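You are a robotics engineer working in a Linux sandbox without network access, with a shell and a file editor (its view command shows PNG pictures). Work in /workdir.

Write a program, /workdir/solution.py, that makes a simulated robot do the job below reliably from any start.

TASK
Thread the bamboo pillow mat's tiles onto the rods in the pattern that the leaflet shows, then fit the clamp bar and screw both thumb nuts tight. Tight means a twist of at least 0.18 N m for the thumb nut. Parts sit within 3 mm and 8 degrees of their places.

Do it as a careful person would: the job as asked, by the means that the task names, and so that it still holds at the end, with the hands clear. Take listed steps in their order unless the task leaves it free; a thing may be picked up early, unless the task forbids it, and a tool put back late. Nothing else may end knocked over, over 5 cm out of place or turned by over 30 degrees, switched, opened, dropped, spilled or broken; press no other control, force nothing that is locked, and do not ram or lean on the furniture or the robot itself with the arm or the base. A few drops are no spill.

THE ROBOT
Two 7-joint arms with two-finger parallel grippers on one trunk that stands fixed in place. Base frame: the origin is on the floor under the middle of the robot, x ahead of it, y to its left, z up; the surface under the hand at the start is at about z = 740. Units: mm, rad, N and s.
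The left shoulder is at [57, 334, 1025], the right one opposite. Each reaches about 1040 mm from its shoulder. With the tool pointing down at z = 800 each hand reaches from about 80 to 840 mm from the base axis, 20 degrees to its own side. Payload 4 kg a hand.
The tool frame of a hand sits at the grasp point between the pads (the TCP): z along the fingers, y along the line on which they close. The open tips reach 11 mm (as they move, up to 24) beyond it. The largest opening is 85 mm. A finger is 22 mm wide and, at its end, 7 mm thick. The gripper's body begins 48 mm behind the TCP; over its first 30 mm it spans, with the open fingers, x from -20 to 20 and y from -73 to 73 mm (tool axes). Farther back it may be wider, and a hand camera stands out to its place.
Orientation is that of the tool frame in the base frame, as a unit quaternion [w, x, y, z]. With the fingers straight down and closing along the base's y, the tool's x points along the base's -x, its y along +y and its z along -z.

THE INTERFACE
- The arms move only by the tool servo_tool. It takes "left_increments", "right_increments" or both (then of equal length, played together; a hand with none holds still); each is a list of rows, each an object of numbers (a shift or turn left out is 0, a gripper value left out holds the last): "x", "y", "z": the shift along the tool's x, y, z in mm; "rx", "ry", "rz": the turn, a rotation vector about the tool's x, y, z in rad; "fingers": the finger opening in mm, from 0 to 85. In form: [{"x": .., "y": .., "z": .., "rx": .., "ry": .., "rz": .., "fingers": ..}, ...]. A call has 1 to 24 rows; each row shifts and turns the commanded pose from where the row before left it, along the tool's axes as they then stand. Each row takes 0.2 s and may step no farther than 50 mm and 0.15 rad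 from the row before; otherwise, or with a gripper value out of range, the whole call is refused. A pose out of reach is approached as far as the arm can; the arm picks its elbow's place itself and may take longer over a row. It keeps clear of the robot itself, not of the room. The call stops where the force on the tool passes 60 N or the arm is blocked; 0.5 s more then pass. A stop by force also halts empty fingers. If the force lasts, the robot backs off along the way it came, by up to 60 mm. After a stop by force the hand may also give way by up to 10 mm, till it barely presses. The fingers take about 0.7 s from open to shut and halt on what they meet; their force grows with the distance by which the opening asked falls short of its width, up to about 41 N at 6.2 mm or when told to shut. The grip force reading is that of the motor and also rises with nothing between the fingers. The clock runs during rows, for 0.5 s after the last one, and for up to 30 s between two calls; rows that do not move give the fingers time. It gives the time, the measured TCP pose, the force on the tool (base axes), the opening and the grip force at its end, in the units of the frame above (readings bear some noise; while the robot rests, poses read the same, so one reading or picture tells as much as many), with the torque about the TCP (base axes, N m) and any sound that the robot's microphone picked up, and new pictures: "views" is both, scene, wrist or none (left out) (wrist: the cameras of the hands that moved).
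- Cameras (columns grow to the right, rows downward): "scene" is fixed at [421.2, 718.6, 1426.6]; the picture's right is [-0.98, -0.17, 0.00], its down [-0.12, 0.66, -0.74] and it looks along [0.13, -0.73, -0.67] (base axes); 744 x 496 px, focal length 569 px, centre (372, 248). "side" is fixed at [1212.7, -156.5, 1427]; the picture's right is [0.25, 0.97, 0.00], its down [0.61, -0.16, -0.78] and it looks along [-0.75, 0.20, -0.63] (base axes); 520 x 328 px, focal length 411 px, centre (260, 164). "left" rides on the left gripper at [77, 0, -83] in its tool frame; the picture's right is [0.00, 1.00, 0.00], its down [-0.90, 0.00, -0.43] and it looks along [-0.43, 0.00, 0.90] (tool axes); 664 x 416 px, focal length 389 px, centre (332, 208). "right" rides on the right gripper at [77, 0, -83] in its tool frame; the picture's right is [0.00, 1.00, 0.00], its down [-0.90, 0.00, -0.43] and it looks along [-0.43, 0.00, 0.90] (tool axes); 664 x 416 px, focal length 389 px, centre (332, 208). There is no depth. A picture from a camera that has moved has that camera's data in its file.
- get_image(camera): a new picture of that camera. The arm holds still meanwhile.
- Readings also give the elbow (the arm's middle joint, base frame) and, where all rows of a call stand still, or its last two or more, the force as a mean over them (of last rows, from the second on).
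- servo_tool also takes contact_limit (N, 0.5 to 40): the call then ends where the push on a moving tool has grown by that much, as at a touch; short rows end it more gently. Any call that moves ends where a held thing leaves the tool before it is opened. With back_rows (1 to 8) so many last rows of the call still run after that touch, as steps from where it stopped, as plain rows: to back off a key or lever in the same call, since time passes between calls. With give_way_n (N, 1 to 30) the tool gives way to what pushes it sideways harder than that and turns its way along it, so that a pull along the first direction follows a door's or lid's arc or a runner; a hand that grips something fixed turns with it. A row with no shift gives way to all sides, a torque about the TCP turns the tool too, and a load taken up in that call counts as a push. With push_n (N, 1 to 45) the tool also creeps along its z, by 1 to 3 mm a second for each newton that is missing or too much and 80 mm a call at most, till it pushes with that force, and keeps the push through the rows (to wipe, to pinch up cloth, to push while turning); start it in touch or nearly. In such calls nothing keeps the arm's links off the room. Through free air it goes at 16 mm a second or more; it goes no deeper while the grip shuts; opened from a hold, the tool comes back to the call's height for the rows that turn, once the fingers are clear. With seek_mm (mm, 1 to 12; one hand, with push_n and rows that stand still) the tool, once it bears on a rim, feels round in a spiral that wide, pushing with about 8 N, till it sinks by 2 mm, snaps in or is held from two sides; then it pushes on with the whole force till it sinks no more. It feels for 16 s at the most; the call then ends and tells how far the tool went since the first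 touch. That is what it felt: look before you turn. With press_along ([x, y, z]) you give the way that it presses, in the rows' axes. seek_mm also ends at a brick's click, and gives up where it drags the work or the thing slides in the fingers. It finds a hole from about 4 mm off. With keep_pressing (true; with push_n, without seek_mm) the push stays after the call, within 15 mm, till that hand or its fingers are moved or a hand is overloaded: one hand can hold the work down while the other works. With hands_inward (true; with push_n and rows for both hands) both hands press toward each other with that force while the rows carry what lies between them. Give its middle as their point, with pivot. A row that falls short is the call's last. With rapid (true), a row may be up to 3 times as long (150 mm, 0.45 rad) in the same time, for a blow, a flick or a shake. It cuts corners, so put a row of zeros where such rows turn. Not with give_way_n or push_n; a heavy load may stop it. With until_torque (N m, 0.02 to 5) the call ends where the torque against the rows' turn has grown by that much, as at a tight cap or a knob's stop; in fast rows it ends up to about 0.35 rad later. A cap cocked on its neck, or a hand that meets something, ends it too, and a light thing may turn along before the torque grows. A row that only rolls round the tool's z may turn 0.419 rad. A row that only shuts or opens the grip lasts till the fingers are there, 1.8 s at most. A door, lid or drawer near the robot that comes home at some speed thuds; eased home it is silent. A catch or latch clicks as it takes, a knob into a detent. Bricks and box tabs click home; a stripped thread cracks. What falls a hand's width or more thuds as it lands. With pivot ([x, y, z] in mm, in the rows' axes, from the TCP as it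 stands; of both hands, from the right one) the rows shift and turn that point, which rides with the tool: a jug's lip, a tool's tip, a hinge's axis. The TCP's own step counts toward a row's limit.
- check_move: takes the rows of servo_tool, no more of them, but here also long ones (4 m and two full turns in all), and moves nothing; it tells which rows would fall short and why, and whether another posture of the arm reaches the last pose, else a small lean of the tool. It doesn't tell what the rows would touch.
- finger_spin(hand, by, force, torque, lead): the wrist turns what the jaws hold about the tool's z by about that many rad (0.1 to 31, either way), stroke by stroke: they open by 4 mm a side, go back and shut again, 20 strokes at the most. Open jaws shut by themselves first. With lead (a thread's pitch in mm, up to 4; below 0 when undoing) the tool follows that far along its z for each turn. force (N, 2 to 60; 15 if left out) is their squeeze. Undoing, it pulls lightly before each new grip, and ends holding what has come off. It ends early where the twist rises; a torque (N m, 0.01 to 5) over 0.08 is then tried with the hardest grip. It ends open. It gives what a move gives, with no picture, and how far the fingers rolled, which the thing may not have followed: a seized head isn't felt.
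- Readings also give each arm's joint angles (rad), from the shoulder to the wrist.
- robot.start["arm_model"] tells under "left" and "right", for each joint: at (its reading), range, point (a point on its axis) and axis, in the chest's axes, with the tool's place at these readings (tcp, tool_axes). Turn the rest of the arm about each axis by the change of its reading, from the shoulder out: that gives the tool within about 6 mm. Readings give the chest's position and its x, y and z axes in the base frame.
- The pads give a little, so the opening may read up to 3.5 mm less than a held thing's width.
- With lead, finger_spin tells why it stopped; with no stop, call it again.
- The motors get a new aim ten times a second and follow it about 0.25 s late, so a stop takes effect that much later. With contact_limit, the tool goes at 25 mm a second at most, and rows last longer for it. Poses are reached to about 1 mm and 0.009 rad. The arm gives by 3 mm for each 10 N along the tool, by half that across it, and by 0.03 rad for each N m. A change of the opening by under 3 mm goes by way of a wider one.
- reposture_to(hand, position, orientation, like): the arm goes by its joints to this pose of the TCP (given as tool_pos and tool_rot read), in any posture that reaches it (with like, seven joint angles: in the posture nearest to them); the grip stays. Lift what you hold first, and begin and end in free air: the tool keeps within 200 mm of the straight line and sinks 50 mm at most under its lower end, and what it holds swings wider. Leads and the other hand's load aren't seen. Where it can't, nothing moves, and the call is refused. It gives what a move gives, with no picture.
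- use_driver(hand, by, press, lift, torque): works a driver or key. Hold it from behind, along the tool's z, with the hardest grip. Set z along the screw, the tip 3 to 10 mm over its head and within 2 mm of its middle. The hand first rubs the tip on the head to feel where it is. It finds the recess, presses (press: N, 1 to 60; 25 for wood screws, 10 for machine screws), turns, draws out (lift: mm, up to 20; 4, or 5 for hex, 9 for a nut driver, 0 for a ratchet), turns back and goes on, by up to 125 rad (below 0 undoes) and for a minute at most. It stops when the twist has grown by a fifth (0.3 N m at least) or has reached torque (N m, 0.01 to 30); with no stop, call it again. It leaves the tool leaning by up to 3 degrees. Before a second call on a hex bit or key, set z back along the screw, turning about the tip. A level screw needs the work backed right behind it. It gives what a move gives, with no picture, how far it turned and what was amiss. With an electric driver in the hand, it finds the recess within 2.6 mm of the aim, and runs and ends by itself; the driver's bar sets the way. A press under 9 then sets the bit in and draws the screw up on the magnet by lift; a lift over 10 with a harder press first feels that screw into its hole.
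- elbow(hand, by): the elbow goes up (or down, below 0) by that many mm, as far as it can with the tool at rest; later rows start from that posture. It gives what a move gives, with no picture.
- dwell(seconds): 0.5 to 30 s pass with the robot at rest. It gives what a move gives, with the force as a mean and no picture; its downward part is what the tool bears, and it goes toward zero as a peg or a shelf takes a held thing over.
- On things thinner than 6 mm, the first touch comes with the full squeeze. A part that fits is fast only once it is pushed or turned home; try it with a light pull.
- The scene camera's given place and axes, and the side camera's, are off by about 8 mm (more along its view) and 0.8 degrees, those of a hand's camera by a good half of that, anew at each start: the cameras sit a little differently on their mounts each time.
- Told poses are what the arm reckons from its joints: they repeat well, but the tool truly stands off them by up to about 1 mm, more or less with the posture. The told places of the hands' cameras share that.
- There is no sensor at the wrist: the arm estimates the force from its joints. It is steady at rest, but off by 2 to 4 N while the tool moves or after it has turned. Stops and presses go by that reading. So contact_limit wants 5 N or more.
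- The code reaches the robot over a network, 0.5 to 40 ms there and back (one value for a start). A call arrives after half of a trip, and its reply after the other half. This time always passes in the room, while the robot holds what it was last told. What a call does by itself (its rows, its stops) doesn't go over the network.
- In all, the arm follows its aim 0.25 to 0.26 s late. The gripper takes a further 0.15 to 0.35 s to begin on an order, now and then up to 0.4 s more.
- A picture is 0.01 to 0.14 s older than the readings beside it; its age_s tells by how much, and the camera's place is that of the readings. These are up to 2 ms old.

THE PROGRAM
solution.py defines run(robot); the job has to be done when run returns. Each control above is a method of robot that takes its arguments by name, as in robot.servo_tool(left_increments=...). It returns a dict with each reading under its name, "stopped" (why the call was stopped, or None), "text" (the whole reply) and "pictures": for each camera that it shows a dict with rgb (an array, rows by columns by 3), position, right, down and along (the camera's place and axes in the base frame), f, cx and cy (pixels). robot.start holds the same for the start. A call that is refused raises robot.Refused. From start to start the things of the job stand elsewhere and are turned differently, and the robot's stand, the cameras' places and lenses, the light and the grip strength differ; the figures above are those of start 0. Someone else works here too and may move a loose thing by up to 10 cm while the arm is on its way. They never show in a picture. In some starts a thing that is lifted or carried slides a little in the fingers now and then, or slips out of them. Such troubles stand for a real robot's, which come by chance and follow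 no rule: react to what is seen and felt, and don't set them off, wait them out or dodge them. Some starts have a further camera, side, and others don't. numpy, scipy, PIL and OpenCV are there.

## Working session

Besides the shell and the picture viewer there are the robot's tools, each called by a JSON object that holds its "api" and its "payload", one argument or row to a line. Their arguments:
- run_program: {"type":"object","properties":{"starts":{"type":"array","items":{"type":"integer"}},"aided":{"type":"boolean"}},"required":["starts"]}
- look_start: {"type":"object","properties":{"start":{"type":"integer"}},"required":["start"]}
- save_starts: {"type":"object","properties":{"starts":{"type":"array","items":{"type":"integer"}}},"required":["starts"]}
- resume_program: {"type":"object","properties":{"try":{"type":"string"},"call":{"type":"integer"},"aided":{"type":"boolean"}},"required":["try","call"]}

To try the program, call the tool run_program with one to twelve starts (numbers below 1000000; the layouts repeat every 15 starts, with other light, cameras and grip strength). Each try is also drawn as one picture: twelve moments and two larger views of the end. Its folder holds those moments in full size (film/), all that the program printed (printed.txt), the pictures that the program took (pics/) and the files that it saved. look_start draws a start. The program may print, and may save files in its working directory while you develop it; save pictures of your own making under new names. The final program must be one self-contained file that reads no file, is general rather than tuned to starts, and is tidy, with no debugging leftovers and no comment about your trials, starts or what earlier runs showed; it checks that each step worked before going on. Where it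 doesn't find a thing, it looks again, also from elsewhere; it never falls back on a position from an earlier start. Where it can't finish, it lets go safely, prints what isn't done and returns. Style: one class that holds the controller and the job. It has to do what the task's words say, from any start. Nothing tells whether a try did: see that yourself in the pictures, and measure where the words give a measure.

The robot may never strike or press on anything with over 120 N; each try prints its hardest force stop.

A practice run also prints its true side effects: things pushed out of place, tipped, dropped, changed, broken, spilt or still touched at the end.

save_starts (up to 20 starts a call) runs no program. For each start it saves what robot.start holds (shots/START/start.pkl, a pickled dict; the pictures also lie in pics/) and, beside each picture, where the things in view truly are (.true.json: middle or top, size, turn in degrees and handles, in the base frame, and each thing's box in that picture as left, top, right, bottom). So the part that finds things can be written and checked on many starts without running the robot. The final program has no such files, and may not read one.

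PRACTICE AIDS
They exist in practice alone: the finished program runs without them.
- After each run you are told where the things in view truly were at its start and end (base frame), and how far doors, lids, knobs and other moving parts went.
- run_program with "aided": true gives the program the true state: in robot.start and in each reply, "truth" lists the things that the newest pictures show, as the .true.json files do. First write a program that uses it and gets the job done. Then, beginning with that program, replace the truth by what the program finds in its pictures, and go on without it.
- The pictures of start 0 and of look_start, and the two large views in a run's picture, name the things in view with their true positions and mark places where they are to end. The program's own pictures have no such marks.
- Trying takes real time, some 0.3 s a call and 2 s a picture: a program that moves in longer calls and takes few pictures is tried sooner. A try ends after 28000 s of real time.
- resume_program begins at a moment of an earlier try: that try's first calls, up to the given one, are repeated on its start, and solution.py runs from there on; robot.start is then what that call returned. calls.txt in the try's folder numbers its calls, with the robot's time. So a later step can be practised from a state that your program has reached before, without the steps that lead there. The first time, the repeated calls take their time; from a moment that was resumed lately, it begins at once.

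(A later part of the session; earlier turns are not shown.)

View /workdir/v/a.png

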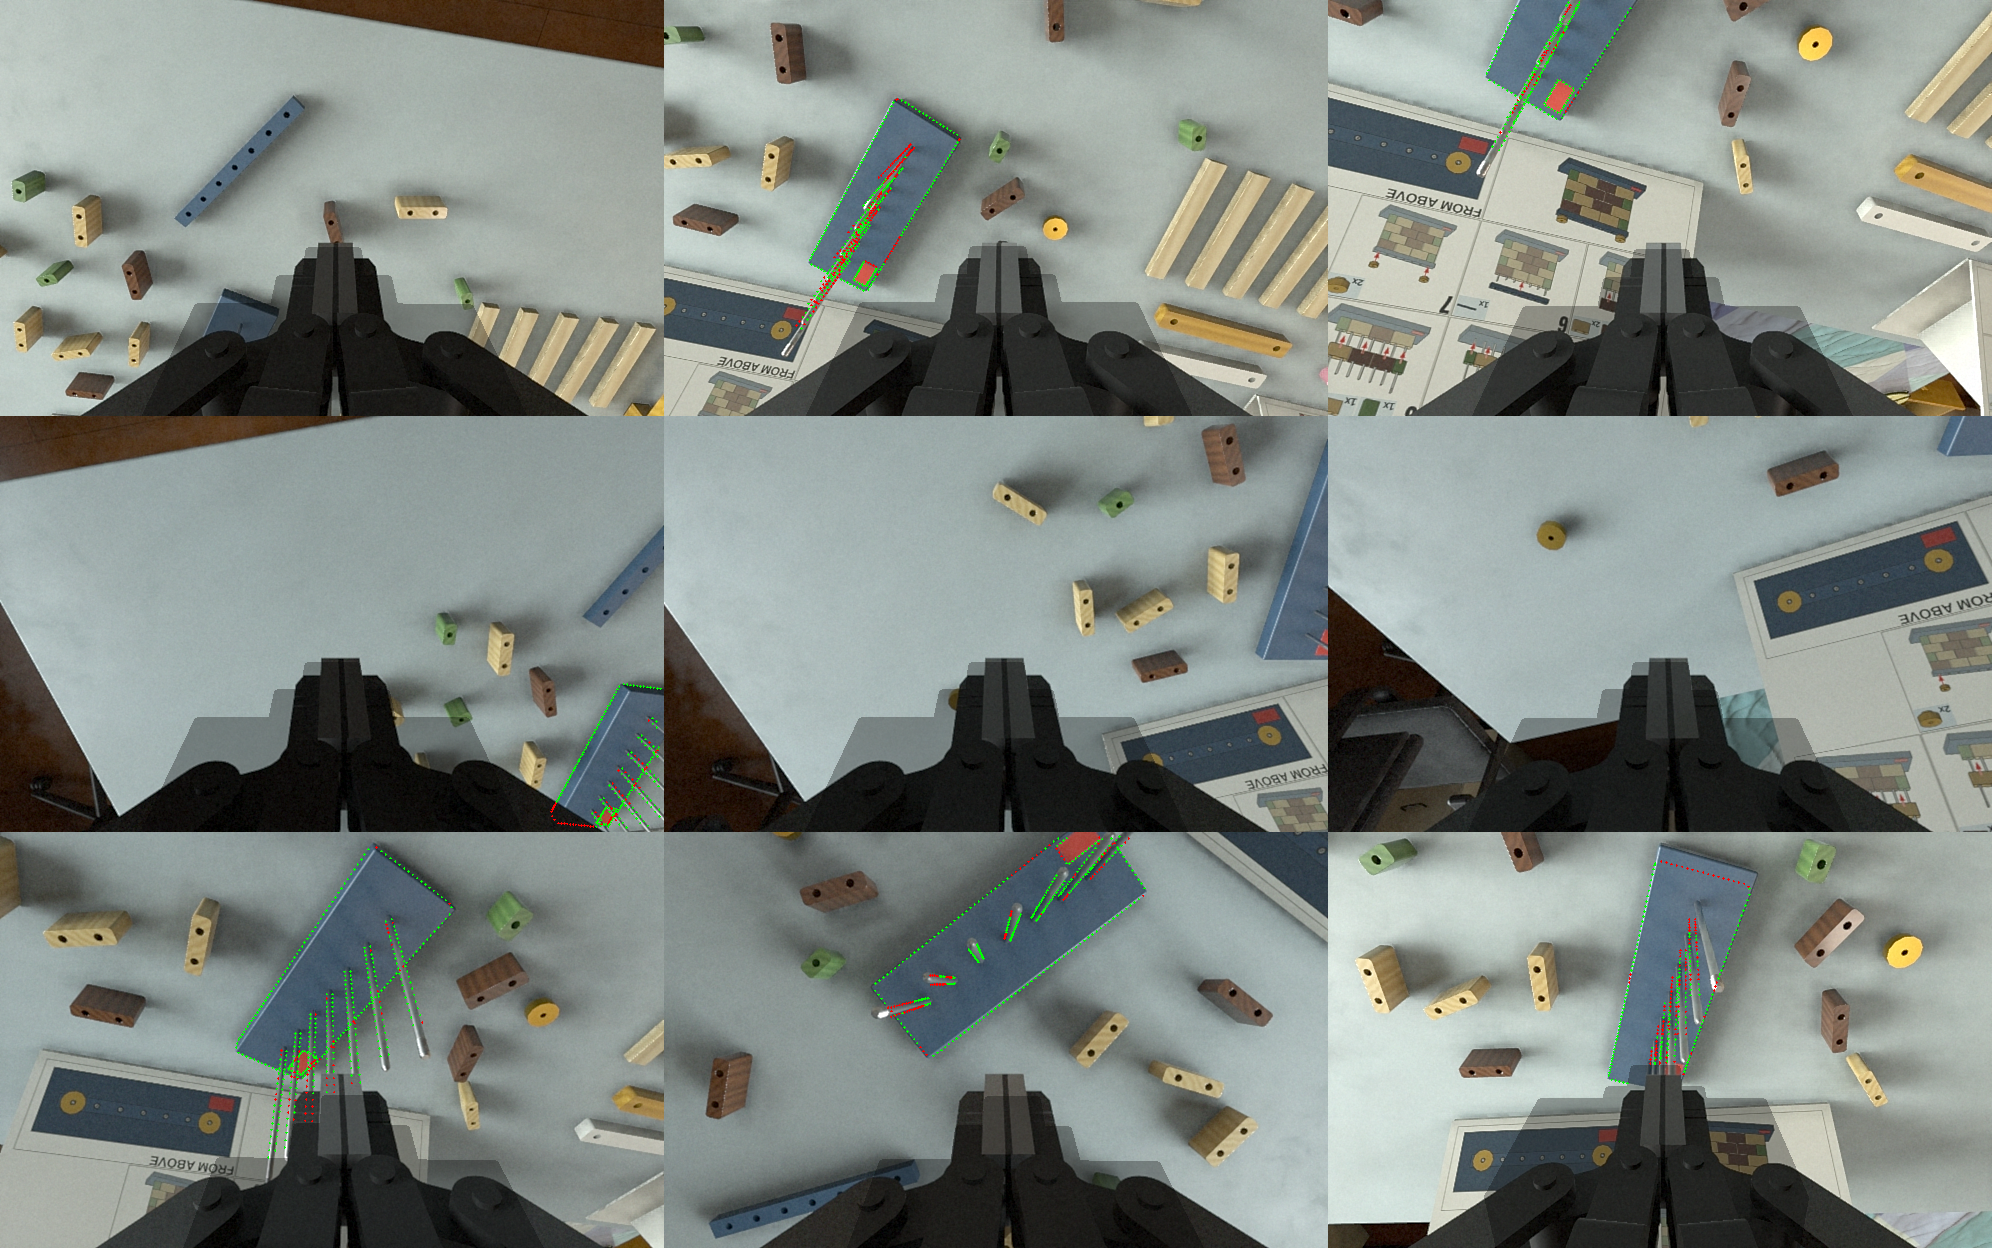

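```bash
cd /workdir && cat dev/p1_vision.py
```

```text
"""Builds the bamboo pillow mat: four rows of tiles, the clamp bar and two thumb nuts.

Lengths are in mm and angles in rad; a pose is a 4 x 4 matrix. The block's frame has its origin
on the table under the middle rod, with x along the rods and away from the red mark. A part's
frame has its origin in the middle of its underside, with x along its length and z along its holes.
"""
from itertools import product
from types import SimpleNamespace as Record

import cv2
import numpy as np
from numpy.linalg import inv, norm
from scipy.ndimage import map_coordinates
from scipy.spatial.transform import Rotation

PI = np.pi
X, Y, UP = np.eye(3)
TABLE = 740.0

# The leaflet's pattern: rows from the bottom up, each from the red mark on.
PATTERN = (("light", "dark", "light", "green"),
           ("green", "dark", "dark", "light"),
           ("light", "dark", "light", "green"),
           ("green", "light", "light", "dark"))

PITCH = 26.0
RODS = PITCH * np.arange(-3, 4)
ROD_TOPS = np.array([160.0, 148, 148, 148, 148, 148, 160])
ROD_RADIUS = 2.3
BASE = 16.0
BEVEL = 2.1
BLOCK = np.array([[-110.1, -37.45, 0], [108.9, 37.45, BASE]])
MARK = np.array([[-102.1, -33.2, BASE + 0.3], [-71.6, -16.9, BASE + 0.3]])

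# Size, places of the holes, their radius, the radius of the upright corners, and colour.
PARTS = {
    "light": Record(size=(49.5, 12.9, 30), holes=(-13, 13), bore=3.1, corner=3.0, colour="yellow"),
    "dark": Record(size=(49.5, 12.9, 30), holes=(-13, 13), bore=3.1, corner=3.0, colour="brown"),
    "green": Record(size=(23.5, 12.9, 30), holes=(0,), bore=3.1, corner=3.0, colour="green"),
    "bar": Record(size=(188, 17, 12), holes=tuple(RODS), bore=3.0, corner=0.0, colour="blue"),
    "nut": Record(size=(29.5, 29.5, 10), holes=(0,), bore=2.4, corner=14.75, colour="yellow"),
}

# Hue range in degrees and least saturation, both taken against the table's colour.
COLOURS = {"green": (-145, -90, 0.16), "yellow": (-90, -49, 0.22), "brown": (-49, 12, 0.11),
           "red": (-14, 20, 0.5), "blue": (105, 170, 0.12)}

# The leaflet's board, and the plan of the block printed on it, along and up the board.
BOARD = np.array([[-211.0, 0], [211, 304]])
BOARD_LEAN = 0.506
PLAN = np.array([[-196.0, 16.9], [-10.4, 79.4]])
PLAN_MARK = (-29.6, 27.2)
PLAN_NUT = (-37.4, 48.1)

UPPER_ARM, FOREARM, HAND = 421.0, 314.0, 309.4


# ---------------------------------------------------------------- geometry

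def frame(at=(0, 0, 0), rotation=(0, 0, 0)):
    pose = np.eye(4)
    pose[:3, :3] = cv2.Rodrigues(np.array(rotation, float))[0]
    pose[:3, 3] = at
    return pose


def place_of(pose):
    return pose[:3, 3]


def rotation_of(pose):
    return Rotation.from_matrix(pose[:3, :3]).as_rotvec()


def yaw_of(pose):
    return np.arctan2(pose[1, 0], pose[0, 0])


def heading_of(tool):
    """The side of the tool that its camera is on, whatever its tilt."""
    return np.arctan2(tool[0, 1], -tool[1, 1])


def standing(at, yaw):
    return frame((at[0], at[1], TABLE), yaw * UP)


def pointing_down(at, heading, tilt=0.0):
    """A tool pose; a tilt above zero swings the fingers toward the camera's side."""
    return frame(at, heading * UP) @ frame(rotation=PI * X) @ frame(rotation=tilt * Y)


def placed(pose, points):
    return np.asarray(points, float) @ pose[:3, :3].T + pose[:3, 3]


def shifted(pose, by, rotation=(0, 0, 0)):
    """A pose moved along the base's axes and turned about its own origin."""
    moved = frame(rotation=rotation) @ pose
    moved[:3, 3] = place_of(pose) + by
    return moved


def apart(a, b):
    return norm(place_of(a) - place_of(b))


def between(a, b, step, turn=0.14):
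    """Even steps from one pose to another, without the first."""
    shift, rotation = place_of(b) - place_of(a), rotation_of(b @ inv(a))
    count = int(np.ceil(max(norm(shift) / step, norm(rotation) / turn) - 1e-6))
    return [shifted(a, shift * k / count, rotation * k / count) for k in range(1, count + 1)]


def unit(v):
    return v / np.maximum(norm(v, axis=-1, keepdims=True), 1e-9)


def wrap(angle, period=2 * PI):
    return (angle + period / 2) % period - period / 2


def circle(count):
    angles = (np.arange(count) + 0.5) * 2 * PI / count
    return np.c_[np.cos(angles), np.sin(angles), np.zeros(count)]


def grid(low, high, step=np.inf):
    """Points that fill a box; with no step, its corners."""
    axes = [np.linspace(a, b, 1 if a == b else 2 + int((b - a) // step)) for a, b in zip(low, high)]
    return np.stack(np.meshgrid(*axes), -1).reshape(-1, len(axes))


def bounds(kind):
    length, width, height = PARTS[kind].size
    return np.array([[-length / 2, -width / 2, 0], [length / 2, width / 2, height]])


def body(kind):
    """Points whose convex hull is the part."""
    part, normals = PARTS[kind], circle(24)
    ring = np.sign(normals) * (bounds(kind)[1] - part.corner) + part.corner * normals
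    return np.r_[ring, ring + part.size[2] * UP]


def on_board(points):
    u, v = np.asarray(points, float).reshape(-1, 2).T
    return np.c_[v * np.sin(BOARD_LEAN), u, v * np.cos(BOARD_LEAN)]


# ---------------------------------------------------------------- the hand and the arm

def fingertip(opening):
    """How far the fingers reach beyond the TCP."""
    return 24 - 13 * (max(opening - 10, 0) / 75) ** 2


def finger_boxes(opening):
    inner, tip = opening / 2, fingertip(opening)
    one = np.array([[[-11, inner, tip - 38], [11, inner + 8, tip]],
                    [[-9, inner, tip - 38], [9, inner + 16, tip - 12]],
                    [[-20, inner, -48], [20, inner + 30, tip - 38]]])
    return np.r_[one, np.sort(one * [1, -1, 1], axis=1)]


def hand_boxes(opening):
    """Boxes in the tool's frame that hold the fingers, the gripper's body, camera and wrist."""
    half = max(68, opening / 2 + 31)
    return np.r_[finger_boxes(opening), [
        [[-20, -half, -100], [20, half, -48]],
        [[-46, -28, -330], [46, 28, -78]], [[-28, -46, -330], [28, 46, -78]],
        [[-38, -38, -330], [38, 38, -78]], [[-62, -18, -120], [-38, 18, -70]],
        [[40, -22, -130], [112, 22, -78]], [[40, -48, -175], [98, 48, -135]]]]


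def lowest(tool, opening):
    return (place_of(tool)[2] + (hand_boxes(opening) * tool[2, :3]).min(1).sum(1)).min()


def clearance(tool, boxes, points):
    """The least distance from the boxes, which ride on the tool, to the points."""
    local = placed(inv(tool), points)
    local = local[((local > boxes[:, 0].min(0) - 30) & (local < boxes[:, 1].max(0) + 30)).all(1), None]
    outside = np.maximum(np.maximum(boxes[:, 0] - local, local - boxes[:, 1]), 0)
    return np.sqrt((outside ** 2).sum(-1).min(initial=30 ** 2))


def posture(arm, tool):
    """The arm's stretch, the bend of its wrist and its roll, with the elbow up and a little out."""
    reach = placed(tool, -HAND * UP) - arm.shoulder
    stretch, ahead = norm(reach), unit(reach)
    left = unit(np.cross(UP, ahead))
    raised = unit(np.cross(ahead, left) + 0.2 * arm.side * left)
    cosine = np.clip((stretch ** 2 + FOREARM ** 2 - UPPER_ARM ** 2) / (2 * stretch * FOREARM), -1, 1)
    forearm = cosine * ahead - np.sqrt(1 - cosine ** 2) * raised
    hinge = unit(np.cross(forearm, tool[:3, 2]))
    bend = np.arccos(np.clip(forearm @ tool[:3, 2], -1, 1))
    roll = np.arctan2(-hinge @ tool[:3, 0], -hinge @ tool[:3, 1])
    return Record(stretch=stretch, bend=bend, roll=roll, folded=hinge @ left < -0.1)


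def too_far(arm, tool):
    state = posture(arm, tool)
    return state.stretch > 718 or state.bend > 1.95


def within_reach(arm, tool):
    state = posture(arm, tool)
    return not (too_far(arm, tool) or state.folded or state.stretch < 280 or state.bend < 0.3)


# ---------------------------------------------------------------- pictures

def chroma(rgb):
    logs = np.log(cv2.GaussianBlur(rgb.astype(np.float32), (0, 0), 0.8) + 6)
    return logs[..., [0, 2]] - logs[..., 1:2]


def told_camera(picture):
    u, _, vt = np.linalg.svd(np.array([picture["right"], picture["down"], picture["along"]]).T)
    pose = frame(picture["position"])
    pose[:3, :3] = u @ vt
    return pose


def make_view(picture, mount, table_colour):
    """A picture with its camera's true pose, its colour masks and what is clear to see."""
    rgb = picture["rgb"].astype(np.float32)
    relative = chroma(rgb) - table_colour
    hue, saturation = np.degrees(np.arctan2(relative[..., 1], relative[..., 0])), norm(relative, axis=2)
    masks = {name: (hue >= low) & (hue < high) & (saturation > least)
             for name, (low, high, least) in COLOURS.items()}
    return Record(pose=told_camera(picture) @ mount, f=picture["f"], rgb=rgb, masks=masks,
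                  centre=np.array([picture["cx"], picture["cy"]]) - 0.5, clear=np.ones(hue.shape, bool))


def project(view, points):
    local = (points - place_of(view.pose)) @ view.pose[:3, :3]
    return local[..., :2] / np.maximum(local[..., 2:], 1.0) * view.f + view.centre


def at_height(view, pixel, z):
    ray = view.pose[:3, :3] @ np.append((pixel - view.centre) / view.f, 1)
    return place_of(view.pose) + ray * (z - view.pose[2, 3]) / min(ray[2], -1e-3)


def pixels_per_mm(view, point):
    return view.f / max((point - place_of(view.pose)) @ view.pose[:3, 2], 1.0)


def sample(image, pixels):
    return map_coordinates(image, [pixels[..., 1], pixels[..., 0]], order=1, mode="nearest")


def in_sight(view, pixels, border=2):
    height, width = view.clear.shape
    u, v = np.round(pixels).astype(int).T
    inside = (u >= border) & (u < width - border) & (v >= border) & (v < height - border)
    return inside & view.clear[v.clip(0, height - 1), u.clip(0, width - 1)]


def silhouette(view, points):
    return cv2.convexHull(project(view, points).clip(-3000, 3000).astype(np.float32))[:, 0]


def without(view, bodies, margin=3):
    """The view with the silhouettes of some convex bodies left out."""
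    clear = view.clear.astype(np.uint8)
    for points in bodies:
        polygon = np.round(silhouette(view, points)).astype(np.int32)
        cv2.fillConvexPoly(clear, polygon, 0)
        cv2.polylines(clear, [polygon], True, 0, 2 * margin)
    return Record(**{**vars(view), "clear": clear > 0})


def cover(view, points, mask, rim=4.0):
    """How a convex body's silhouette lies on a mask.

    Gives the share of it that is in sight, the share of that on the mask, and the share of a
    rim around it that is on the mask too.
    """
    hull = silhouette(view, points)
    rim = int(np.clip(rim * pixels_per_mm(view, points.mean(0)), 2, 14))
    low = np.maximum(hull.min(0).astype(int) - rim - 1, 0)
    high = np.minimum(hull.max(0).astype(int) + rim + 2, mask.shape[::-1])
    if (high - low).min() < 3:
        return 0.0, 0.0, 0.0
    window = np.s_[low[1]:high[1], low[0]:high[0]]
    labels = np.zeros(mask[window].shape, np.uint8)
    polygon = np.round((hull - low) * 16).astype(np.int32)
    cv2.polylines(labels, [polygon], True, 1, 2 * rim, shift=4)
    cv2.fillConvexPoly(labels, polygon, 2, shift=4)
    labels[~view.clear[window]] = 0
    inside, around = mask[window][labels == 2], mask[window][labels == 1]
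    if not len(inside) or not len(around):
        return 0.0, 0.0, 0.0
    return min(len(inside) / max(cv2.contourArea(hull), 1), 1.0), inside.mean(), around.mean()


def likeness(view, points, mask, least_seen=0.7):
    seen, inside, around = cover(view, points, mask)
    return inside - around if seen >= least_seen else -1.0


def blobs(mask, least):
    _, _, stats, centres = cv2.connectedComponentsWithStats(mask.astype(np.uint8))
    return [(centre, stat) for centre, stat in zip(centres[1:], stats[1:]) if stat[4] >= least]


# ---------------------------------------------------------------- fitting edges

def edge(points, face_a, face_b, radius=0.0, coloured=True):
    """Rows of a point, the normals of the two faces that meet there and the rounding between.

    The last column tells whether the thing's own colour lies inside the edge.
    """
    return np.c_[np.hstack(np.broadcast_arrays(points, face_a, face_b)), [[radius, coloured]] * len(points)]


def marking(points, face, across):
    """An edge within one face, such as a hole's rim."""
    return edge(points, face, face + 0.01 * across, coloured=False)


def line(start, end, step):
    count = int(norm(np.subtract(end, start)) // step)
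    return np.linspace(start, end, 2 * count + 1)[1::2]


def box_edges(low, high, radius, step, axes=(0, 1, 2)):
    rows = []
    for axis, sign_a, sign_b in product(axes, (-1, 1), (-1, 1)):
        along, a, b = np.roll(np.eye(3), -axis, 0) * [[1], [sign_a], [sign_b]]
        half = (high - low) / 2 - radius
        middle = (low + high) / 2 + (a + b) * half
        rows.append(edge(line(middle - along * half, middle + along * half, step), a, b, radius))
    return np.vstack(rows)


def part_model(kind):
    part, (low, high) = PARTS[kind], bounds(kind)
    core, height = (high - part.corner) * [1, 1, 0], high[2] * UP
    rims = box_edges(low, high, 0.0, 2.0 if high[0] < 50 else 4.0, (0, 1))
    rows = [rims[(abs(rims[:, :2]) < core[:2]).any(1)]]
    for sx, sy in product((-1, 1), (-1, 1)):
        foot = core * [sx, sy, 0]
        rows.append(edge(line(foot, foot + height, 2.5), sx * X, sy * Y, part.corner))
    for level, face in ((height, UP), (0, -UP)):
        rows += [marking(hole * X + level + part.bore * circle(12), face, circle(12)) for hole in part.holes]
        if part.corner:
            normals = circle(4 * max(int(part.corner * 0.7), 2))
            rows.append(edge(np.sign(normals) * core + part.corner * normals + level, face, normals))
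    return Record(edges=np.vstack(rows), colour=part.colour)


def block_model(rods_from=np.inf):
    """The edges of the block and its mark, and the sides of the rods above a height."""
    rows = [box_edges(*BLOCK, BEVEL, 4.0)]
    corners = grid(*MARK)[[0, 1, 3, 2, 0]]
    rows += [marking(line(a, b, 3.0), UP, unit(np.cross(b - a, UP))) for a, b in zip(corners, corners[1:])]
    for rod, sx, sy in product(RODS, (-1, 1), (-1, 1)):
        points = line((rod, 0, BASE + 2), (rod, 0, 144), 6.0)
        rows.append(edge(points, sx * X, sy * Y, ROD_RADIUS, coloured=False)[points[:, 2] > rods_from])
    return Record(edges=np.vstack(rows), colour="blue")


def match_edges(view, model, pose, reach):
    """Looks across each edge that should show for the strongest change nearby.

    On the outline, a change counts for more where the thing's colour ends.
    """
    edges = model.edges
    to_eye = placed(inv(pose), place_of(view.pose)) - edges[:, :3]
    front_a, front_b = (edges[:, 3:6] * to_eye).sum(1) > 0, (edges[:, 6:9] * to_eye).sum(1) > 0
    shown = np.where(edges[:, 9] > 0, front_a != front_b, front_a | front_b)
    points, a, b, radius, coloured = np.split(edges[shown], [3, 6, 9, 10], axis=1)
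    bounding = coloured * (front_a != front_b)[shown, None]
    outward = unit(np.cross(np.cross(a, b), to_eye[shown]))
    outward *= np.sign((outward * (a + b)).sum(1, keepdims=True))
    points = points + radius * outward
    pixels = project(view, placed(pose, points))
    tangents = unit(project(view, placed(pose, points + unit(np.cross(a, b)))) - pixels)
    normals = tangents[:, ::-1] * [-1, 1]
    normals[((project(view, placed(pose, points + outward)) - pixels) * normals).sum(1) < 0] *= -1
    seen = in_sight(view, pixels - 2 * normals, 3) & in_sight(view, pixels + 2 * normals, 3)
    points, pixels, tangents, normals = points[seen], pixels[seen], tangents[seen], normals[seen]

    offsets = np.arange(-reach - 2.5, reach + 2.51, 0.25)
    probes = (pixels[:, None, None] + offsets[:, None, None] * normals[:, None, None]
              + np.array([[-1.3], [0], [1.3]]) * tangents[:, None, None])
    profiles = np.stack([sample(view.rgb[..., k], probes).mean(2) for k in range(3)], -1)
    change, offsets = norm(profiles[:, 12:-6] - profiles[:, 6:-12], axis=2), offsets[10:-10]
    before, here, after = change[:, :-2], change[:, 1:-1], change[:, 2:]
    peaks = np.where((here >= before) & (here >= after), here, 0)
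    colour = sample(view.masks[model.colour].astype(np.float32), probes).mean(2)
    favour = 0.06 + bounding[seen] * (colour[:, :-20] - colour[:, 20:]).clip(0)
    best = np.arange(len(points)), (peaks * favour * np.exp(-(offsets / reach) ** 2)).argmax(1)
    bump = 0.125 * (before - after)[best] / np.minimum((before - 2 * here + after)[best], -1e-9)
    found = pixels + (offsets[best[1]] + bump.clip(-0.25, 0.25))[:, None] * normals
    return Record(points=points, pixels=found, normals=normals, weights=np.clip((peaks[best] - 4) / 10, 0, 1))


def misfit(view, matches, pose, about):
    """The matches' errors in pixels, and their change with a shift and turn in the frame 'about'."""
    points = placed(pose, matches.points)
    local = placed(inv(view.pose), points)
    errors = ((project(view, points) - matches.pixels) * matches.normals).sum(1)
    slopes = np.c_[matches.normals, -(matches.normals * local[:, :2]).sum(1) / local[:, 2]]
    slopes = (slopes * view.f / local[:, 2:]) @ view.pose[:3, :3].T @ about[:3, :3]
    return errors, np.c_[slopes, np.cross(placed(inv(about), points), slopes)]


def twist(vector):
    return frame(vector[:3], vector[3:])


def fit(view, model, guess, spread, reaches=(6, 4, 3, 2, 2)):
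    """Moves a model onto its edges in the picture; spread tells how far it may be from the guess.

    The score is the share of the model's edges in sight that the picture bears out.
    """
    change, stiffness = np.zeros(6), np.diag(0.5 / np.square(spread))
    for reach in reaches:
        matches = match_edges(view, model, guess @ twist(change), reach)
        for scale in (reach / 2, reach / 3, reach / 4):
            pose = guess @ twist(change)
            errors, slopes = misfit(view, matches, pose, pose)
            weighted = slopes.T * matches.weights / (1 + (errors / scale) ** 2)
            change -= np.linalg.solve(weighted @ slopes + stiffness, weighted @ errors + stiffness @ change)
    pose = guess @ twist(change)
    agree = (abs(misfit(view, matches, pose, pose)[0]) < 0.9) & (matches.weights > 0.2)
    return Record(pose=pose, matches=matches, score=agree.sum() / max(len(agree), 25))


def calibrate(sightings, block):
    """The cameras' poses on their mounts, and the block's, from edges matched in several pictures."""
    names = sorted({sighting.name for sighting in sightings})
    spread = np.r_[[30, 30, 0.01, 1e-5, 1e-5, 0.1], np.tile([4, 4, 6, 0.01, 0.01, 0.01], len(names)),
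                   np.tile([0.5, 0.5, 0.5, 0.001, 0.001, 0.001], len(sightings))]
    values, stiffness = np.zeros(len(spread)), np.diag(0.5 / spread ** 2)
    for scale in (30, 10, 3, 1, 0.5, 0.5, 0.5):
        normal, pull = stiffness.copy(), stiffness @ values
        pose = block @ twist(values[:6])
        for k, sighting in enumerate(sightings):
            mount = 6 + 6 * names.index(sighting.name) + np.arange(6)
            wobble = 6 + 6 * (len(names) + k) + np.arange(6)
            view = Record(pose=sighting.camera @ twist(values[mount] + values[wobble]),
                          f=sighting.f, centre=sighting.centre)
            errors, by_block = misfit(view, sighting.matches, pose, pose)
            by_camera = -misfit(view, sighting.matches, pose, view.pose)[1]
            slopes, columns = np.c_[by_block, by_camera, by_camera], np.r_[:6, mount, wobble]
            weighted = slopes.T * sighting.matches.weights / (1 + (errors / scale) ** 2)
            normal[np.ix_(columns, columns)] += weighted @ slopes
            pull[columns] += weighted @ errors
        values -= np.linalg.solve(normal, pull)
    mounts = {name: twist(values[6 + 6 * k:12 + 6 * k]) for k, name in enumerate(names)}
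    return mounts, block @ twist(values[:6])


MODELS = {kind: part_model(kind) for kind in PARTS}
ON_TABLE = (5, 5, 1.0, 0.004, 0.004, 0.2)


# ---------------------------------------------------------------- finding things

def find_holes(view):
    """Small dark spots, as the pixel of their middle and the colour around them."""
    scale = pixels_per_mm(view, at_height(view, np.array([view.centre[0], 60]), TABLE + 30))
    size = 2 * int(min(4.2 * scale, 20) + 1.5) + 1
    kernel = cv2.getStructuringElement(cv2.MORPH_ELLIPSE, (size, size))
    shade = np.log(cv2.GaussianBlur(view.rgb.mean(2), (0, 0), 0.7) + 5)
    depth = cv2.morphologyEx(shade, cv2.MORPH_BLACKHAT, kernel)
    spots = (depth > 0.28) & (depth > 0.5 * cv2.dilate(depth, kernel))
    holes = []
    for centre, (_, _, width, height, area) in blobs(spots & view.clear, 4):
        pixels = project(view, at_height(view, centre, TABLE + 20) + 4.8 * circle(16))
        expected = cv2.contourArea(pixels.astype(np.float32)) * (3 / 4.8) ** 2
        if not (0.25 < area / max(expected, 1) < 2.2 and area > 0.45 * width * height):
            continue
        if in_sight(view, pixels, 0).all():
            u, v = np.round(pixels).astype(int).T
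            holes += [(centre, name) for name, mask in view.masks.items() if mask[v, u].mean() > 0.4]
    return holes


def confirm(view, kind, guess, reaches=(4, 3, 2)):
    """A part on the table near the guess, if both its edges and its colour are there."""
    found = fit(view, MODELS[kind], guess, ON_TABLE, reaches)
    points = placed(found.pose, body(kind))
    seen, inside, around = cover(view, points, view.masks[PARTS[kind].colour])
    if seen < 0.5 or found.score < 0.5 or inside - around < 0.3:
        return None
    return Record(kind=kind, pose=found.pose, score=found.score * seen + inside - around, misses=0)


def find_parts(view):
    """The loose parts that stand on the table with their holes up."""
    holes = find_holes(view)
    found = []
    for kind, part in PARTS.items():
        mask, shape = view.masks[part.colour], body(kind)
        spots = [at_height(view, pixel, TABLE + part.size[2]) for pixel, colour in holes if colour == part.colour]
        if len(part.holes) == 1:
            yaws = np.arange(0, PI, PI / 30) if kind == "green" else [0.0]
            guesses = [max((standing(spot, yaw) for yaw in yaws),
                           key=lambda pose: likeness(view, placed(pose, shape), mask)) for spot in spots]
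        else:
            span = part.holes[-1] - part.holes[0]
            guesses = [standing((a + b) / 2, np.arctan2(*(b - a)[1::-1])) for i, a in enumerate(spots)
                       for b in spots[:i] if abs(norm(b - a) - span) < 2 + 0.05 * span]
        for guess in guesses:
            if likeness(view, placed(guess, shape), mask) > (0.55 if kind == "nut" else 0.3):
                found.append(confirm(view, kind, guess))
    found = sorted(filter(None, found), key=lambda part: -part.score)
    return [part for k, part in enumerate(found) if all(apart(part.pose, other.pose) > 16 for other in found[:k])]


def find_marked(view):
    """Sightings of the block and of the leaflet, which both show the red mark on blue."""
    found = []
    blue = view.masks["blue"] | view.masks["red"]
    shapes = {"block": (grid(*BLOCK), MARK.mean(0)), "leaflet": (on_board(grid(*PLAN)), on_board(PLAN_MARK)[0])}
    for pixel, stat in blobs(view.masks["red"] & view.clear, 40):
        if not 200 < stat[4] / pixels_per_mm(view, at_height(view, pixel, TABLE + BASE)) ** 2 < 800:
            continue
        guesses = []
        for name, (shape, mark) in shapes.items():
            spot = at_height(view, pixel, TABLE + mark[2])
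            yaws = np.arange(0, 2 * PI, PI / 24)
            for _ in range(3):
                poses = [standing(spot, yaw) @ frame(-mark * [1, 1, 0]) for yaw in yaws]
                scores = [likeness(view, placed(pose, shape), blue, 0.45) for pose in poses]
                yaws = yaws[np.argmax(scores)] + (yaws[1] - yaws[0]) * np.linspace(-1, 1, 9)
            pose = poses[np.argmax(scores)]
            seen = cover(view, placed(pose, shape), blue)[0]
            guesses.append(Record(kind=name, pose=pose, score=max(scores) * seen))
        block, leaflet = guesses
        printed_nut = placed(leaflet.pose, on_board(10 * circle(8)[:, :2] + PLAN_NUT))
        found.append(leaflet if cover(view, printed_nut, view.masks["yellow"])[1] > 0.4 else block)
    return [thing for thing in found if thing.score > 0.4]
```

```bash
cd /workdir && sed -n 1,330p dev/p2_job.py
```

```text
# ---------------------------------------------------------------- grips and places

SAFE = TABLE + ROD_TOPS.max() + 20
HOVER = 50.0
PLAY = 10.0
TILTS = (0, 0.2, -0.2, 0.35, -0.35, 0.5, -0.55, 0.65, 0.8, 0.95)
CAMERA = np.array([77.0, 0, -83])
LOOSE = (10, 10, 10, 0.02, 0.02, 0.05)
NUDGES = ((0, 0), (0, 0), (1.2, 0), (-1.2, 0), (0, 1.2), (0, -1.2), (2.4, 0), (-2.4, 0))


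def make_slots():
    """The places of all parts on the block, in the order of the work."""
    slots = []
    for row, kinds in enumerate(PATTERN):
        spans = np.array([len(PARTS[kind].holes) for kind in kinds])
        middles = RODS[0] + PITCH * (np.cumsum(spans) - (spans + 1) / 2)
        for k in np.argsort(spans, kind="stable"):
            slots.append(Record(kind=kinds[k], x=middles[k], z=BASE + row * PARTS[kinds[k]].size[2],
                                name=f"tile {k + 1} of row {row + 1}"))
    top = slots[-1].z + PARTS["light"].size[2]
    slots.append(Record(kind="bar", x=0.0, z=top, name="the clamp bar"))
    for x, name in ((RODS[0], "the thumb nut by the red mark"), (RODS[-1], "the other thumb nut")):
        slots.append(Record(kind="nut", x=x, z=top + PARTS["bar"].size[2], name=name))
    for slot in slots:
        slot.done = False
    return slots


def upright(pose):
    return pose[2, 2] > 0.9


def grips(part):
    """Ways to take a part as it lies: the tool's pose, its tilt and the width between the pads."""
    size = np.array(PARTS[part.kind].size)
    corners = placed(part.pose, grid(*bounds(part.kind)))
    if part.kind == "nut" and upright(part.pose):
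        sides = [(heading, size[0]) for heading in np.arange(6) * PI / 6]
    else:
        sides = [(np.arctan2(axis[0], -axis[1]), width) for axis, width in zip(part.pose[:3, :3].T, size)
                 if abs(axis[2]) < 0.3 and width < 60]
    height = np.ptp(corners[:, 2])
    for (heading, width), back, tilt in product(sides, (0, PI), TILTS):
        corner = 0.0 if height > 20 else -6 * np.clip(tilt / 0.3, -1, 1)
        level = max(height - 14, 2.5 + (11 - abs(corner)) * abs(np.sin(tilt)))
        anchor = np.append(corners[:, :2].mean(0), corners[:, 2].min() + level)
        tool = pointing_down(anchor, heading + back, tilt) @ frame((-corner, 0, -fingertip(width)))
        yield Record(part=part, tool=tool, tilt=tilt, width=width, held=inv(tool) @ part.pose)


def as_row(step):
    return dict(zip(("x", "y", "z", "rx", "ry", "rz"), map(float, np.r_[place_of(step), rotation_of(step)])))


def nearest_on(path, pose):
    fine = [path[0]] + [step for a, b in zip(path, path[1:]) for step in between(a, b, 0.3)]
    return min(fine, key=lambda step: apart(step, pose))


def sweep(start, goal, turning):
    """Even steps between two tool poses, with the heading turned by the given angle."""
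    shift = place_of(goal) - place_of(start)
    lean = rotation_of(frame(rotation=-turning * UP) @ goal @ inv(start))
    count = int(max(norm(shift) / 42, np.hypot(turning, norm(lean)) / 0.135)) + 1
    return [shifted(shifted(start, share * shift, share * lean), 0, share * turning * UP)
            for share in np.linspace(0, 1, count + 1)]


def drawn_in(arm, tool):
    """The pose, drawn toward the shoulder as far as the arm's reach asks."""
    back = unit((arm.shoulder - place_of(tool)) * [1, 1, 0])
    for _ in range(80):
        if not too_far(arm, tool):
            break
        tool = shifted(tool, 4 * back)
    return tool


def headroom(tool, opening, load):
    """How far the hand and its load are above the height at which they pass over the rods."""
    low = lowest(tool, opening)
    if load:
        low = min(low, placed(tool @ load.held, grid(*bounds(load.kind)))[:, 2].min())
    return low - SAFE


def column(arm, tool, opening, load=None):
    """The way from a pose up to the height of travel."""
    rise = max(-headroom(tool, opening, load), 0)
    heights = np.linspace(0, rise, 1 + int(np.ceil(rise / 28)))
    return [tool] + [drawn_in(arm, shifted(tool, height * UP)) for height in heights[1:]]


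class MatBuilder:
    """Finds the parts with the hand cameras and builds the mat, one arm at a time."""

    def __init__(self, robot):
        self.robot = robot
        self.readings = robot.start
        self.arms = [self.make_arm("left", 1), self.make_arm("right", -1)]
        self.active = None
        self.slots = make_slots()
        self.block = self.leaflet = None
        self.parts = []

    def make_arm(self, name, side):
        start = self.robot.start
        joints = start["arm_model"][name]["point"]
        shoulder = np.append(joints[0][:2], joints[1][2]) @ np.array(start["chest axes"]) + start["chest position"]
        arm = Record(name=name, side=side, shoulder=shoulder, mount=np.eye(4), table_colour=None, block=None,
                     opening=85.0, load=None, parked=False, trust=0)
        arm.aim = self.measured(arm)
        self.settle(arm)
        return arm

    # ------------------------------------------------------------ moving

    def reading(self, arm, name):
        return self.readings[f"{arm.name}_{name}"]

    def measured(self, arm):
        w, x, y, z = self.reading(arm, "tool_rot")
        return frame(self.reading(arm, "tool_pos"), Rotation.from_quat([x, y, z, w]).as_rotvec())

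    def settle(self, arm):
        """Averages the reading into the reckoned aim, which the rows count from; tells if they agree."""
        pose = self.measured(arm)
        error = np.r_[place_of(pose) - place_of(arm.aim), rotation_of(pose @ inv(arm.aim))]
        arrived = norm(error[:3]) < 3.5 and norm(error[3:]) < 0.03
        lever = np.eye(6)
        lever[:3, 3:] = np.cross(np.eye(3), place_of(pose)).T
        weighted = lever.T / np.repeat([0.3, 0.003], 3) ** 2
        arm.trust = 0.93 * arm.trust * arrived + weighted @ lever
        change = lever @ np.linalg.solve(arm.trust, weighted @ error)
        arm.aim = shifted(arm.aim, change[:3], change[3:])
        return arrived

    def play(self, arm, poses, step=48.0, opening=None, **options):
        """Moves through the poses; tells whether the hand got to the last."""
        path = [arm.aim]
        for pose in poses:
            path += between(path[-1], pose, step, 0.145)
        path.append(path[-1])
        rows = [as_row(inv(a) @ b) for a, b in zip(path, path[1:])]
        if opening is not None:
            rows[0]["fingers"] = arm.opening = float(opening)
        for first in range(0, len(rows), 24):
            piece = path[first:first + 25]
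            self.readings = self.robot.servo_tool(**{f"{arm.name}_increments": rows[first:first + 24]}, **options)
            arm.aim = piece[-1]
            if self.readings["stopped"]:
                arm.aim = nearest_on(piece, self.measured(arm))
                if "contact_limit" not in options or apart(arm.aim, self.measured(arm)) > 2:
                    arm.aim, arm.trust = self.measured(arm), 0
                    self.settle(arm)
                return False
        return "contact_limit" in options or self.settle(arm)

    def feel(self, arm, poses, step=5.0, limit=8):
        """Moves slowly and stops at a touch."""
        return self.play(arm, poses, step, contact_limit=limit)

    def fingers(self, arm, opening):
        self.readings = self.robot.servo_tool(**{f"{arm.name}_increments": [{"fingers": float(opening)}]})
        arm.opening = max(self.reading(arm, "width"), opening)

    def holding(self, arm):
        """Whether the hand still has its load; a load that is gone is forgotten."""
        if arm.load and not -5 < self.reading(arm, "width") - arm.load.width < 2.5:
            arm.load = None
        return arm.load is not None

    def crossing(self, arm, start, goal):
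        """The way at the height of travel; it keeps off the leaflet and the end of the wrist's roll."""
        angles = self.reading(arm, "joint angles")
        turning = wrap(heading_of(goal) - heading_of(start))
        rolls = [posture(arm, pose).roll + PI * (angles[5] < 0) for pose in sweep(start, goal, turning)]
        roll = np.unwrap([arm.side * angles[6]] + rolls)[-1]
        if abs(roll) > PI + 0.1:
            turning += 2 * PI * np.sign(roll)
        for limit in (np.inf, 750, 680, 610, 540):
            a, b = (shifted(pose, min(limit - pose[0, 3], 0) * X) for pose in (start, goal))
            way = [drawn_in(arm, shifted(pose, max(-headroom(pose, arm.opening, arm.load), 0) * UP))
                   for pose in sweep(a, b, turning)]
            if all(self.room(pose, arm.opening, arm.load, self.leaflet_points()) > 20 for pose in way):
                break
        return way

    def travel(self, arm, goal, opening=None):
        """Goes up, across and down to a pose, the other arm out of the way; tells if it got there."""
        for other in self.arms:
            if other is not arm and not other.parked:
                self.park(other)
        self.active, arm.parked = arm, False
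        return self.go(arm, goal, opening)

    def go(self, arm, goal, opening=None):
        loaded = self.holding(arm)
        for _ in range(3):
            rise = column(arm, arm.aim, arm.opening, arm.load)
            fall = column(arm, goal, arm.opening if opening is None else opening, arm.load)[::-1]
            way = self.crossing(arm, rise[-1], fall[0]) + fall[:1]
            if opening is None:
                arrived = self.play(arm, rise + way)
            else:
                arrived = (len(rise) == 1 or self.play(arm, rise)) and self.play(arm, way, opening=opening)
            if arrived:
                return len(fall) == 1 or self.feel(arm, fall[1:], 45, limit=10)
            if loaded and not self.holding(arm):
                break
        return False

    def park(self, arm):
        arm.parked = self.go(arm, pointing_down((320, 440 * arm.side, 1060), PI + 0.9 * arm.side))

    # ------------------------------------------------------------ what stands in the way

    def leaflet_points(self):
        if self.leaflet is None:
            return np.empty((0, 3))
        board = on_board(grid(*BOARD, 16))
        return placed(self.leaflet, np.vstack([board + depth * X for depth in (0, 70, 140, 210)]))

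    def rod_points(self):
        return placed(self.block, np.vstack([grid((x, 0, BASE), (x, 0, top), 4) for x, top in zip(RODS, ROD_TOPS)]))

    def fixtures(self):
        """The block, the parts on it and the leaflet, as convex bodies."""
        bodies = [placed(self.block, grid(*BLOCK))]
        bodies += [placed(self.block @ frame((slot.x, 0, slot.z)), grid(*bounds(slot.kind)))
                   for slot in self.slots if slot.done]
        return bodies + ([] if self.leaflet is None else [placed(self.leaflet, on_board(grid(*BOARD)))])

    def obstacles(self, but=None):
        mat = grid((RODS[0] - 12, -6.5, BASE), (RODS[-1] + 12, 6.5, ROD_TOPS.min()), 8)
        loose = [placed(part.pose, grid(*bounds(part.kind), 6)) for part in self.parts if part is not but]
        return np.vstack([placed(self.block, np.r_[grid(*BLOCK, 9), mat]), self.rod_points(),
                          self.leaflet_points(), *loose])

    def room(self, tool, opening, load, points):
        """The least distance of the hand and its load from the points."""
        gap = clearance(tool, hand_boxes(opening), points)
        return min(gap, clearance(tool @ load.held, bounds(load.kind)[None], points)) if load else gap

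    # ------------------------------------------------------------ looking

    def shoot(self, arm):
        picture = self.robot.get_image(camera=arm.name)["pictures"][arm.name]
        return Record(arm=arm, picture=picture, tool=self.measured(arm), width=self.reading(arm, "width"))

    def view_of(self, shot):
        view = make_view(shot.picture, shot.arm.mount, shot.arm.table_colour)
        view.whole = Record(**vars(view))
        return without(view, [placed(shot.tool, grid(*box)) for box in finger_boxes(shot.width)])

    def look(self, arm):
        return self.view_of(self.shoot(arm))

    def viewpoint(self, arm, target, heading, distance):
        """A pose from which the camera has the target well clear of the fingers, if there is one."""
        for tilt, extra in product((0, -0.15, 0.15, -0.3, 0.3, -0.45, 0.45, -0.6), (0, 50)):
            sight = CAMERA + (distance + extra) * unit(np.array([-0.27, 0, 1]))
            tool = pointing_down(target, heading, tilt) @ frame(-sight)
            if (within_reach(arm, tool) and headroom(tool, arm.opening, arm.load) >= 0
                    and self.room(tool, arm.opening, arm.load, self.leaflet_points()) > 25):
                return tool
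        return None

    def shoot_at(self, arm, target, swing=0.0, distance=400):
        """A picture of a place on the table, from the arm's side of it or swung round from there."""
        toward = arm.shoulder[:2] - target[:2]
        tool = self.viewpoint(arm, (*target[:2], TABLE), np.arctan2(*toward[::-1]) + arm.side * swing, distance)
        if tool is None or not self.travel(arm, tool, None if arm.load or arm.opening < 1 else 0):
            return None
        return self.shoot(arm)

    def nearer_arm(self, point):
        return min(self.arms, key=lambda arm: norm(arm.shoulder[:2] - point[:2]) - 80 * (arm is self.active))

    def sight_block(self, view):
        """The block's pose and matched edges in a view, from where it was or from its red mark."""
        guesses = [thing.pose for thing in find_marked(view) if thing.kind == "block"]
        guesses += [] if self.block is None else [self.block]
        fits = [fit(view, block_model(), guess, LOOSE, (12, 8, 5, 4, 3)) for guess in guesses]
        fits = [fit(view, block_model(self.mat_height()), found.pose, LOOSE, (3, 2, 2)) for found in fits]
        return max((found for found in fits if found.score > 0.62 and len(found.matches.points) > 150),
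                   key=lambda found: found.score, default=None)

    def mat_height(self):
        return max([slot.z + PARTS[slot.kind].size[2] for slot in self.slots if slot.done], default=BASE)

    def set_block(self, pose):
        self.block = standing(place_of(pose), yaw_of(pose))
        for arm in self.arms:
            arm.block = self.block

    def calibrate_cameras(self, shots):
        """Works out how the cameras sit on their mounts from all pictures of the block."""
        sightings = []
        for shot in shots:
            view = self.view_of(shot)
            found = self.sight_block(view)
            if found:
                sightings.append(Record(name=shot.arm.name, camera=told_camera(shot.picture), f=view.f,
                                        centre=view.centre, matches=found.matches, pose=found.pose))
        if sightings:
            self.set_block(max(sightings, key=lambda sighting: len(sighting.matches.points)).pose)
            mounts, block = calibrate(sightings, self.block)
            self.set_block(block)
            for arm in self.arms:
                arm.mount = mounts.get(arm.name, arm.mount)
        return {sighting.name for sighting in sightings}

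    def note_leaflet(self, views):
        sightings = [thing for view in views for thing in find_marked(view) if thing.kind == "leaflet"]
        if sightings:
            self.leaflet = max(sightings, key=lambda thing: thing.score).pose

    def note(self, view):
        """Brings the list of loose parts up to date with what a view shows."""
        view = without(view, self.fixtures())
        found = find_parts(view)
        for part in self.parts:
            seen, inside, _ = cover(view, placed(part.pose, body(part.kind)), view.masks[PARTS[part.kind].colour])
            gone = seen > 0.95 and inside < 0.05
            if not gone and all(apart(part.pose, other.pose) > 16 for other in found):
                found.append(part)
```

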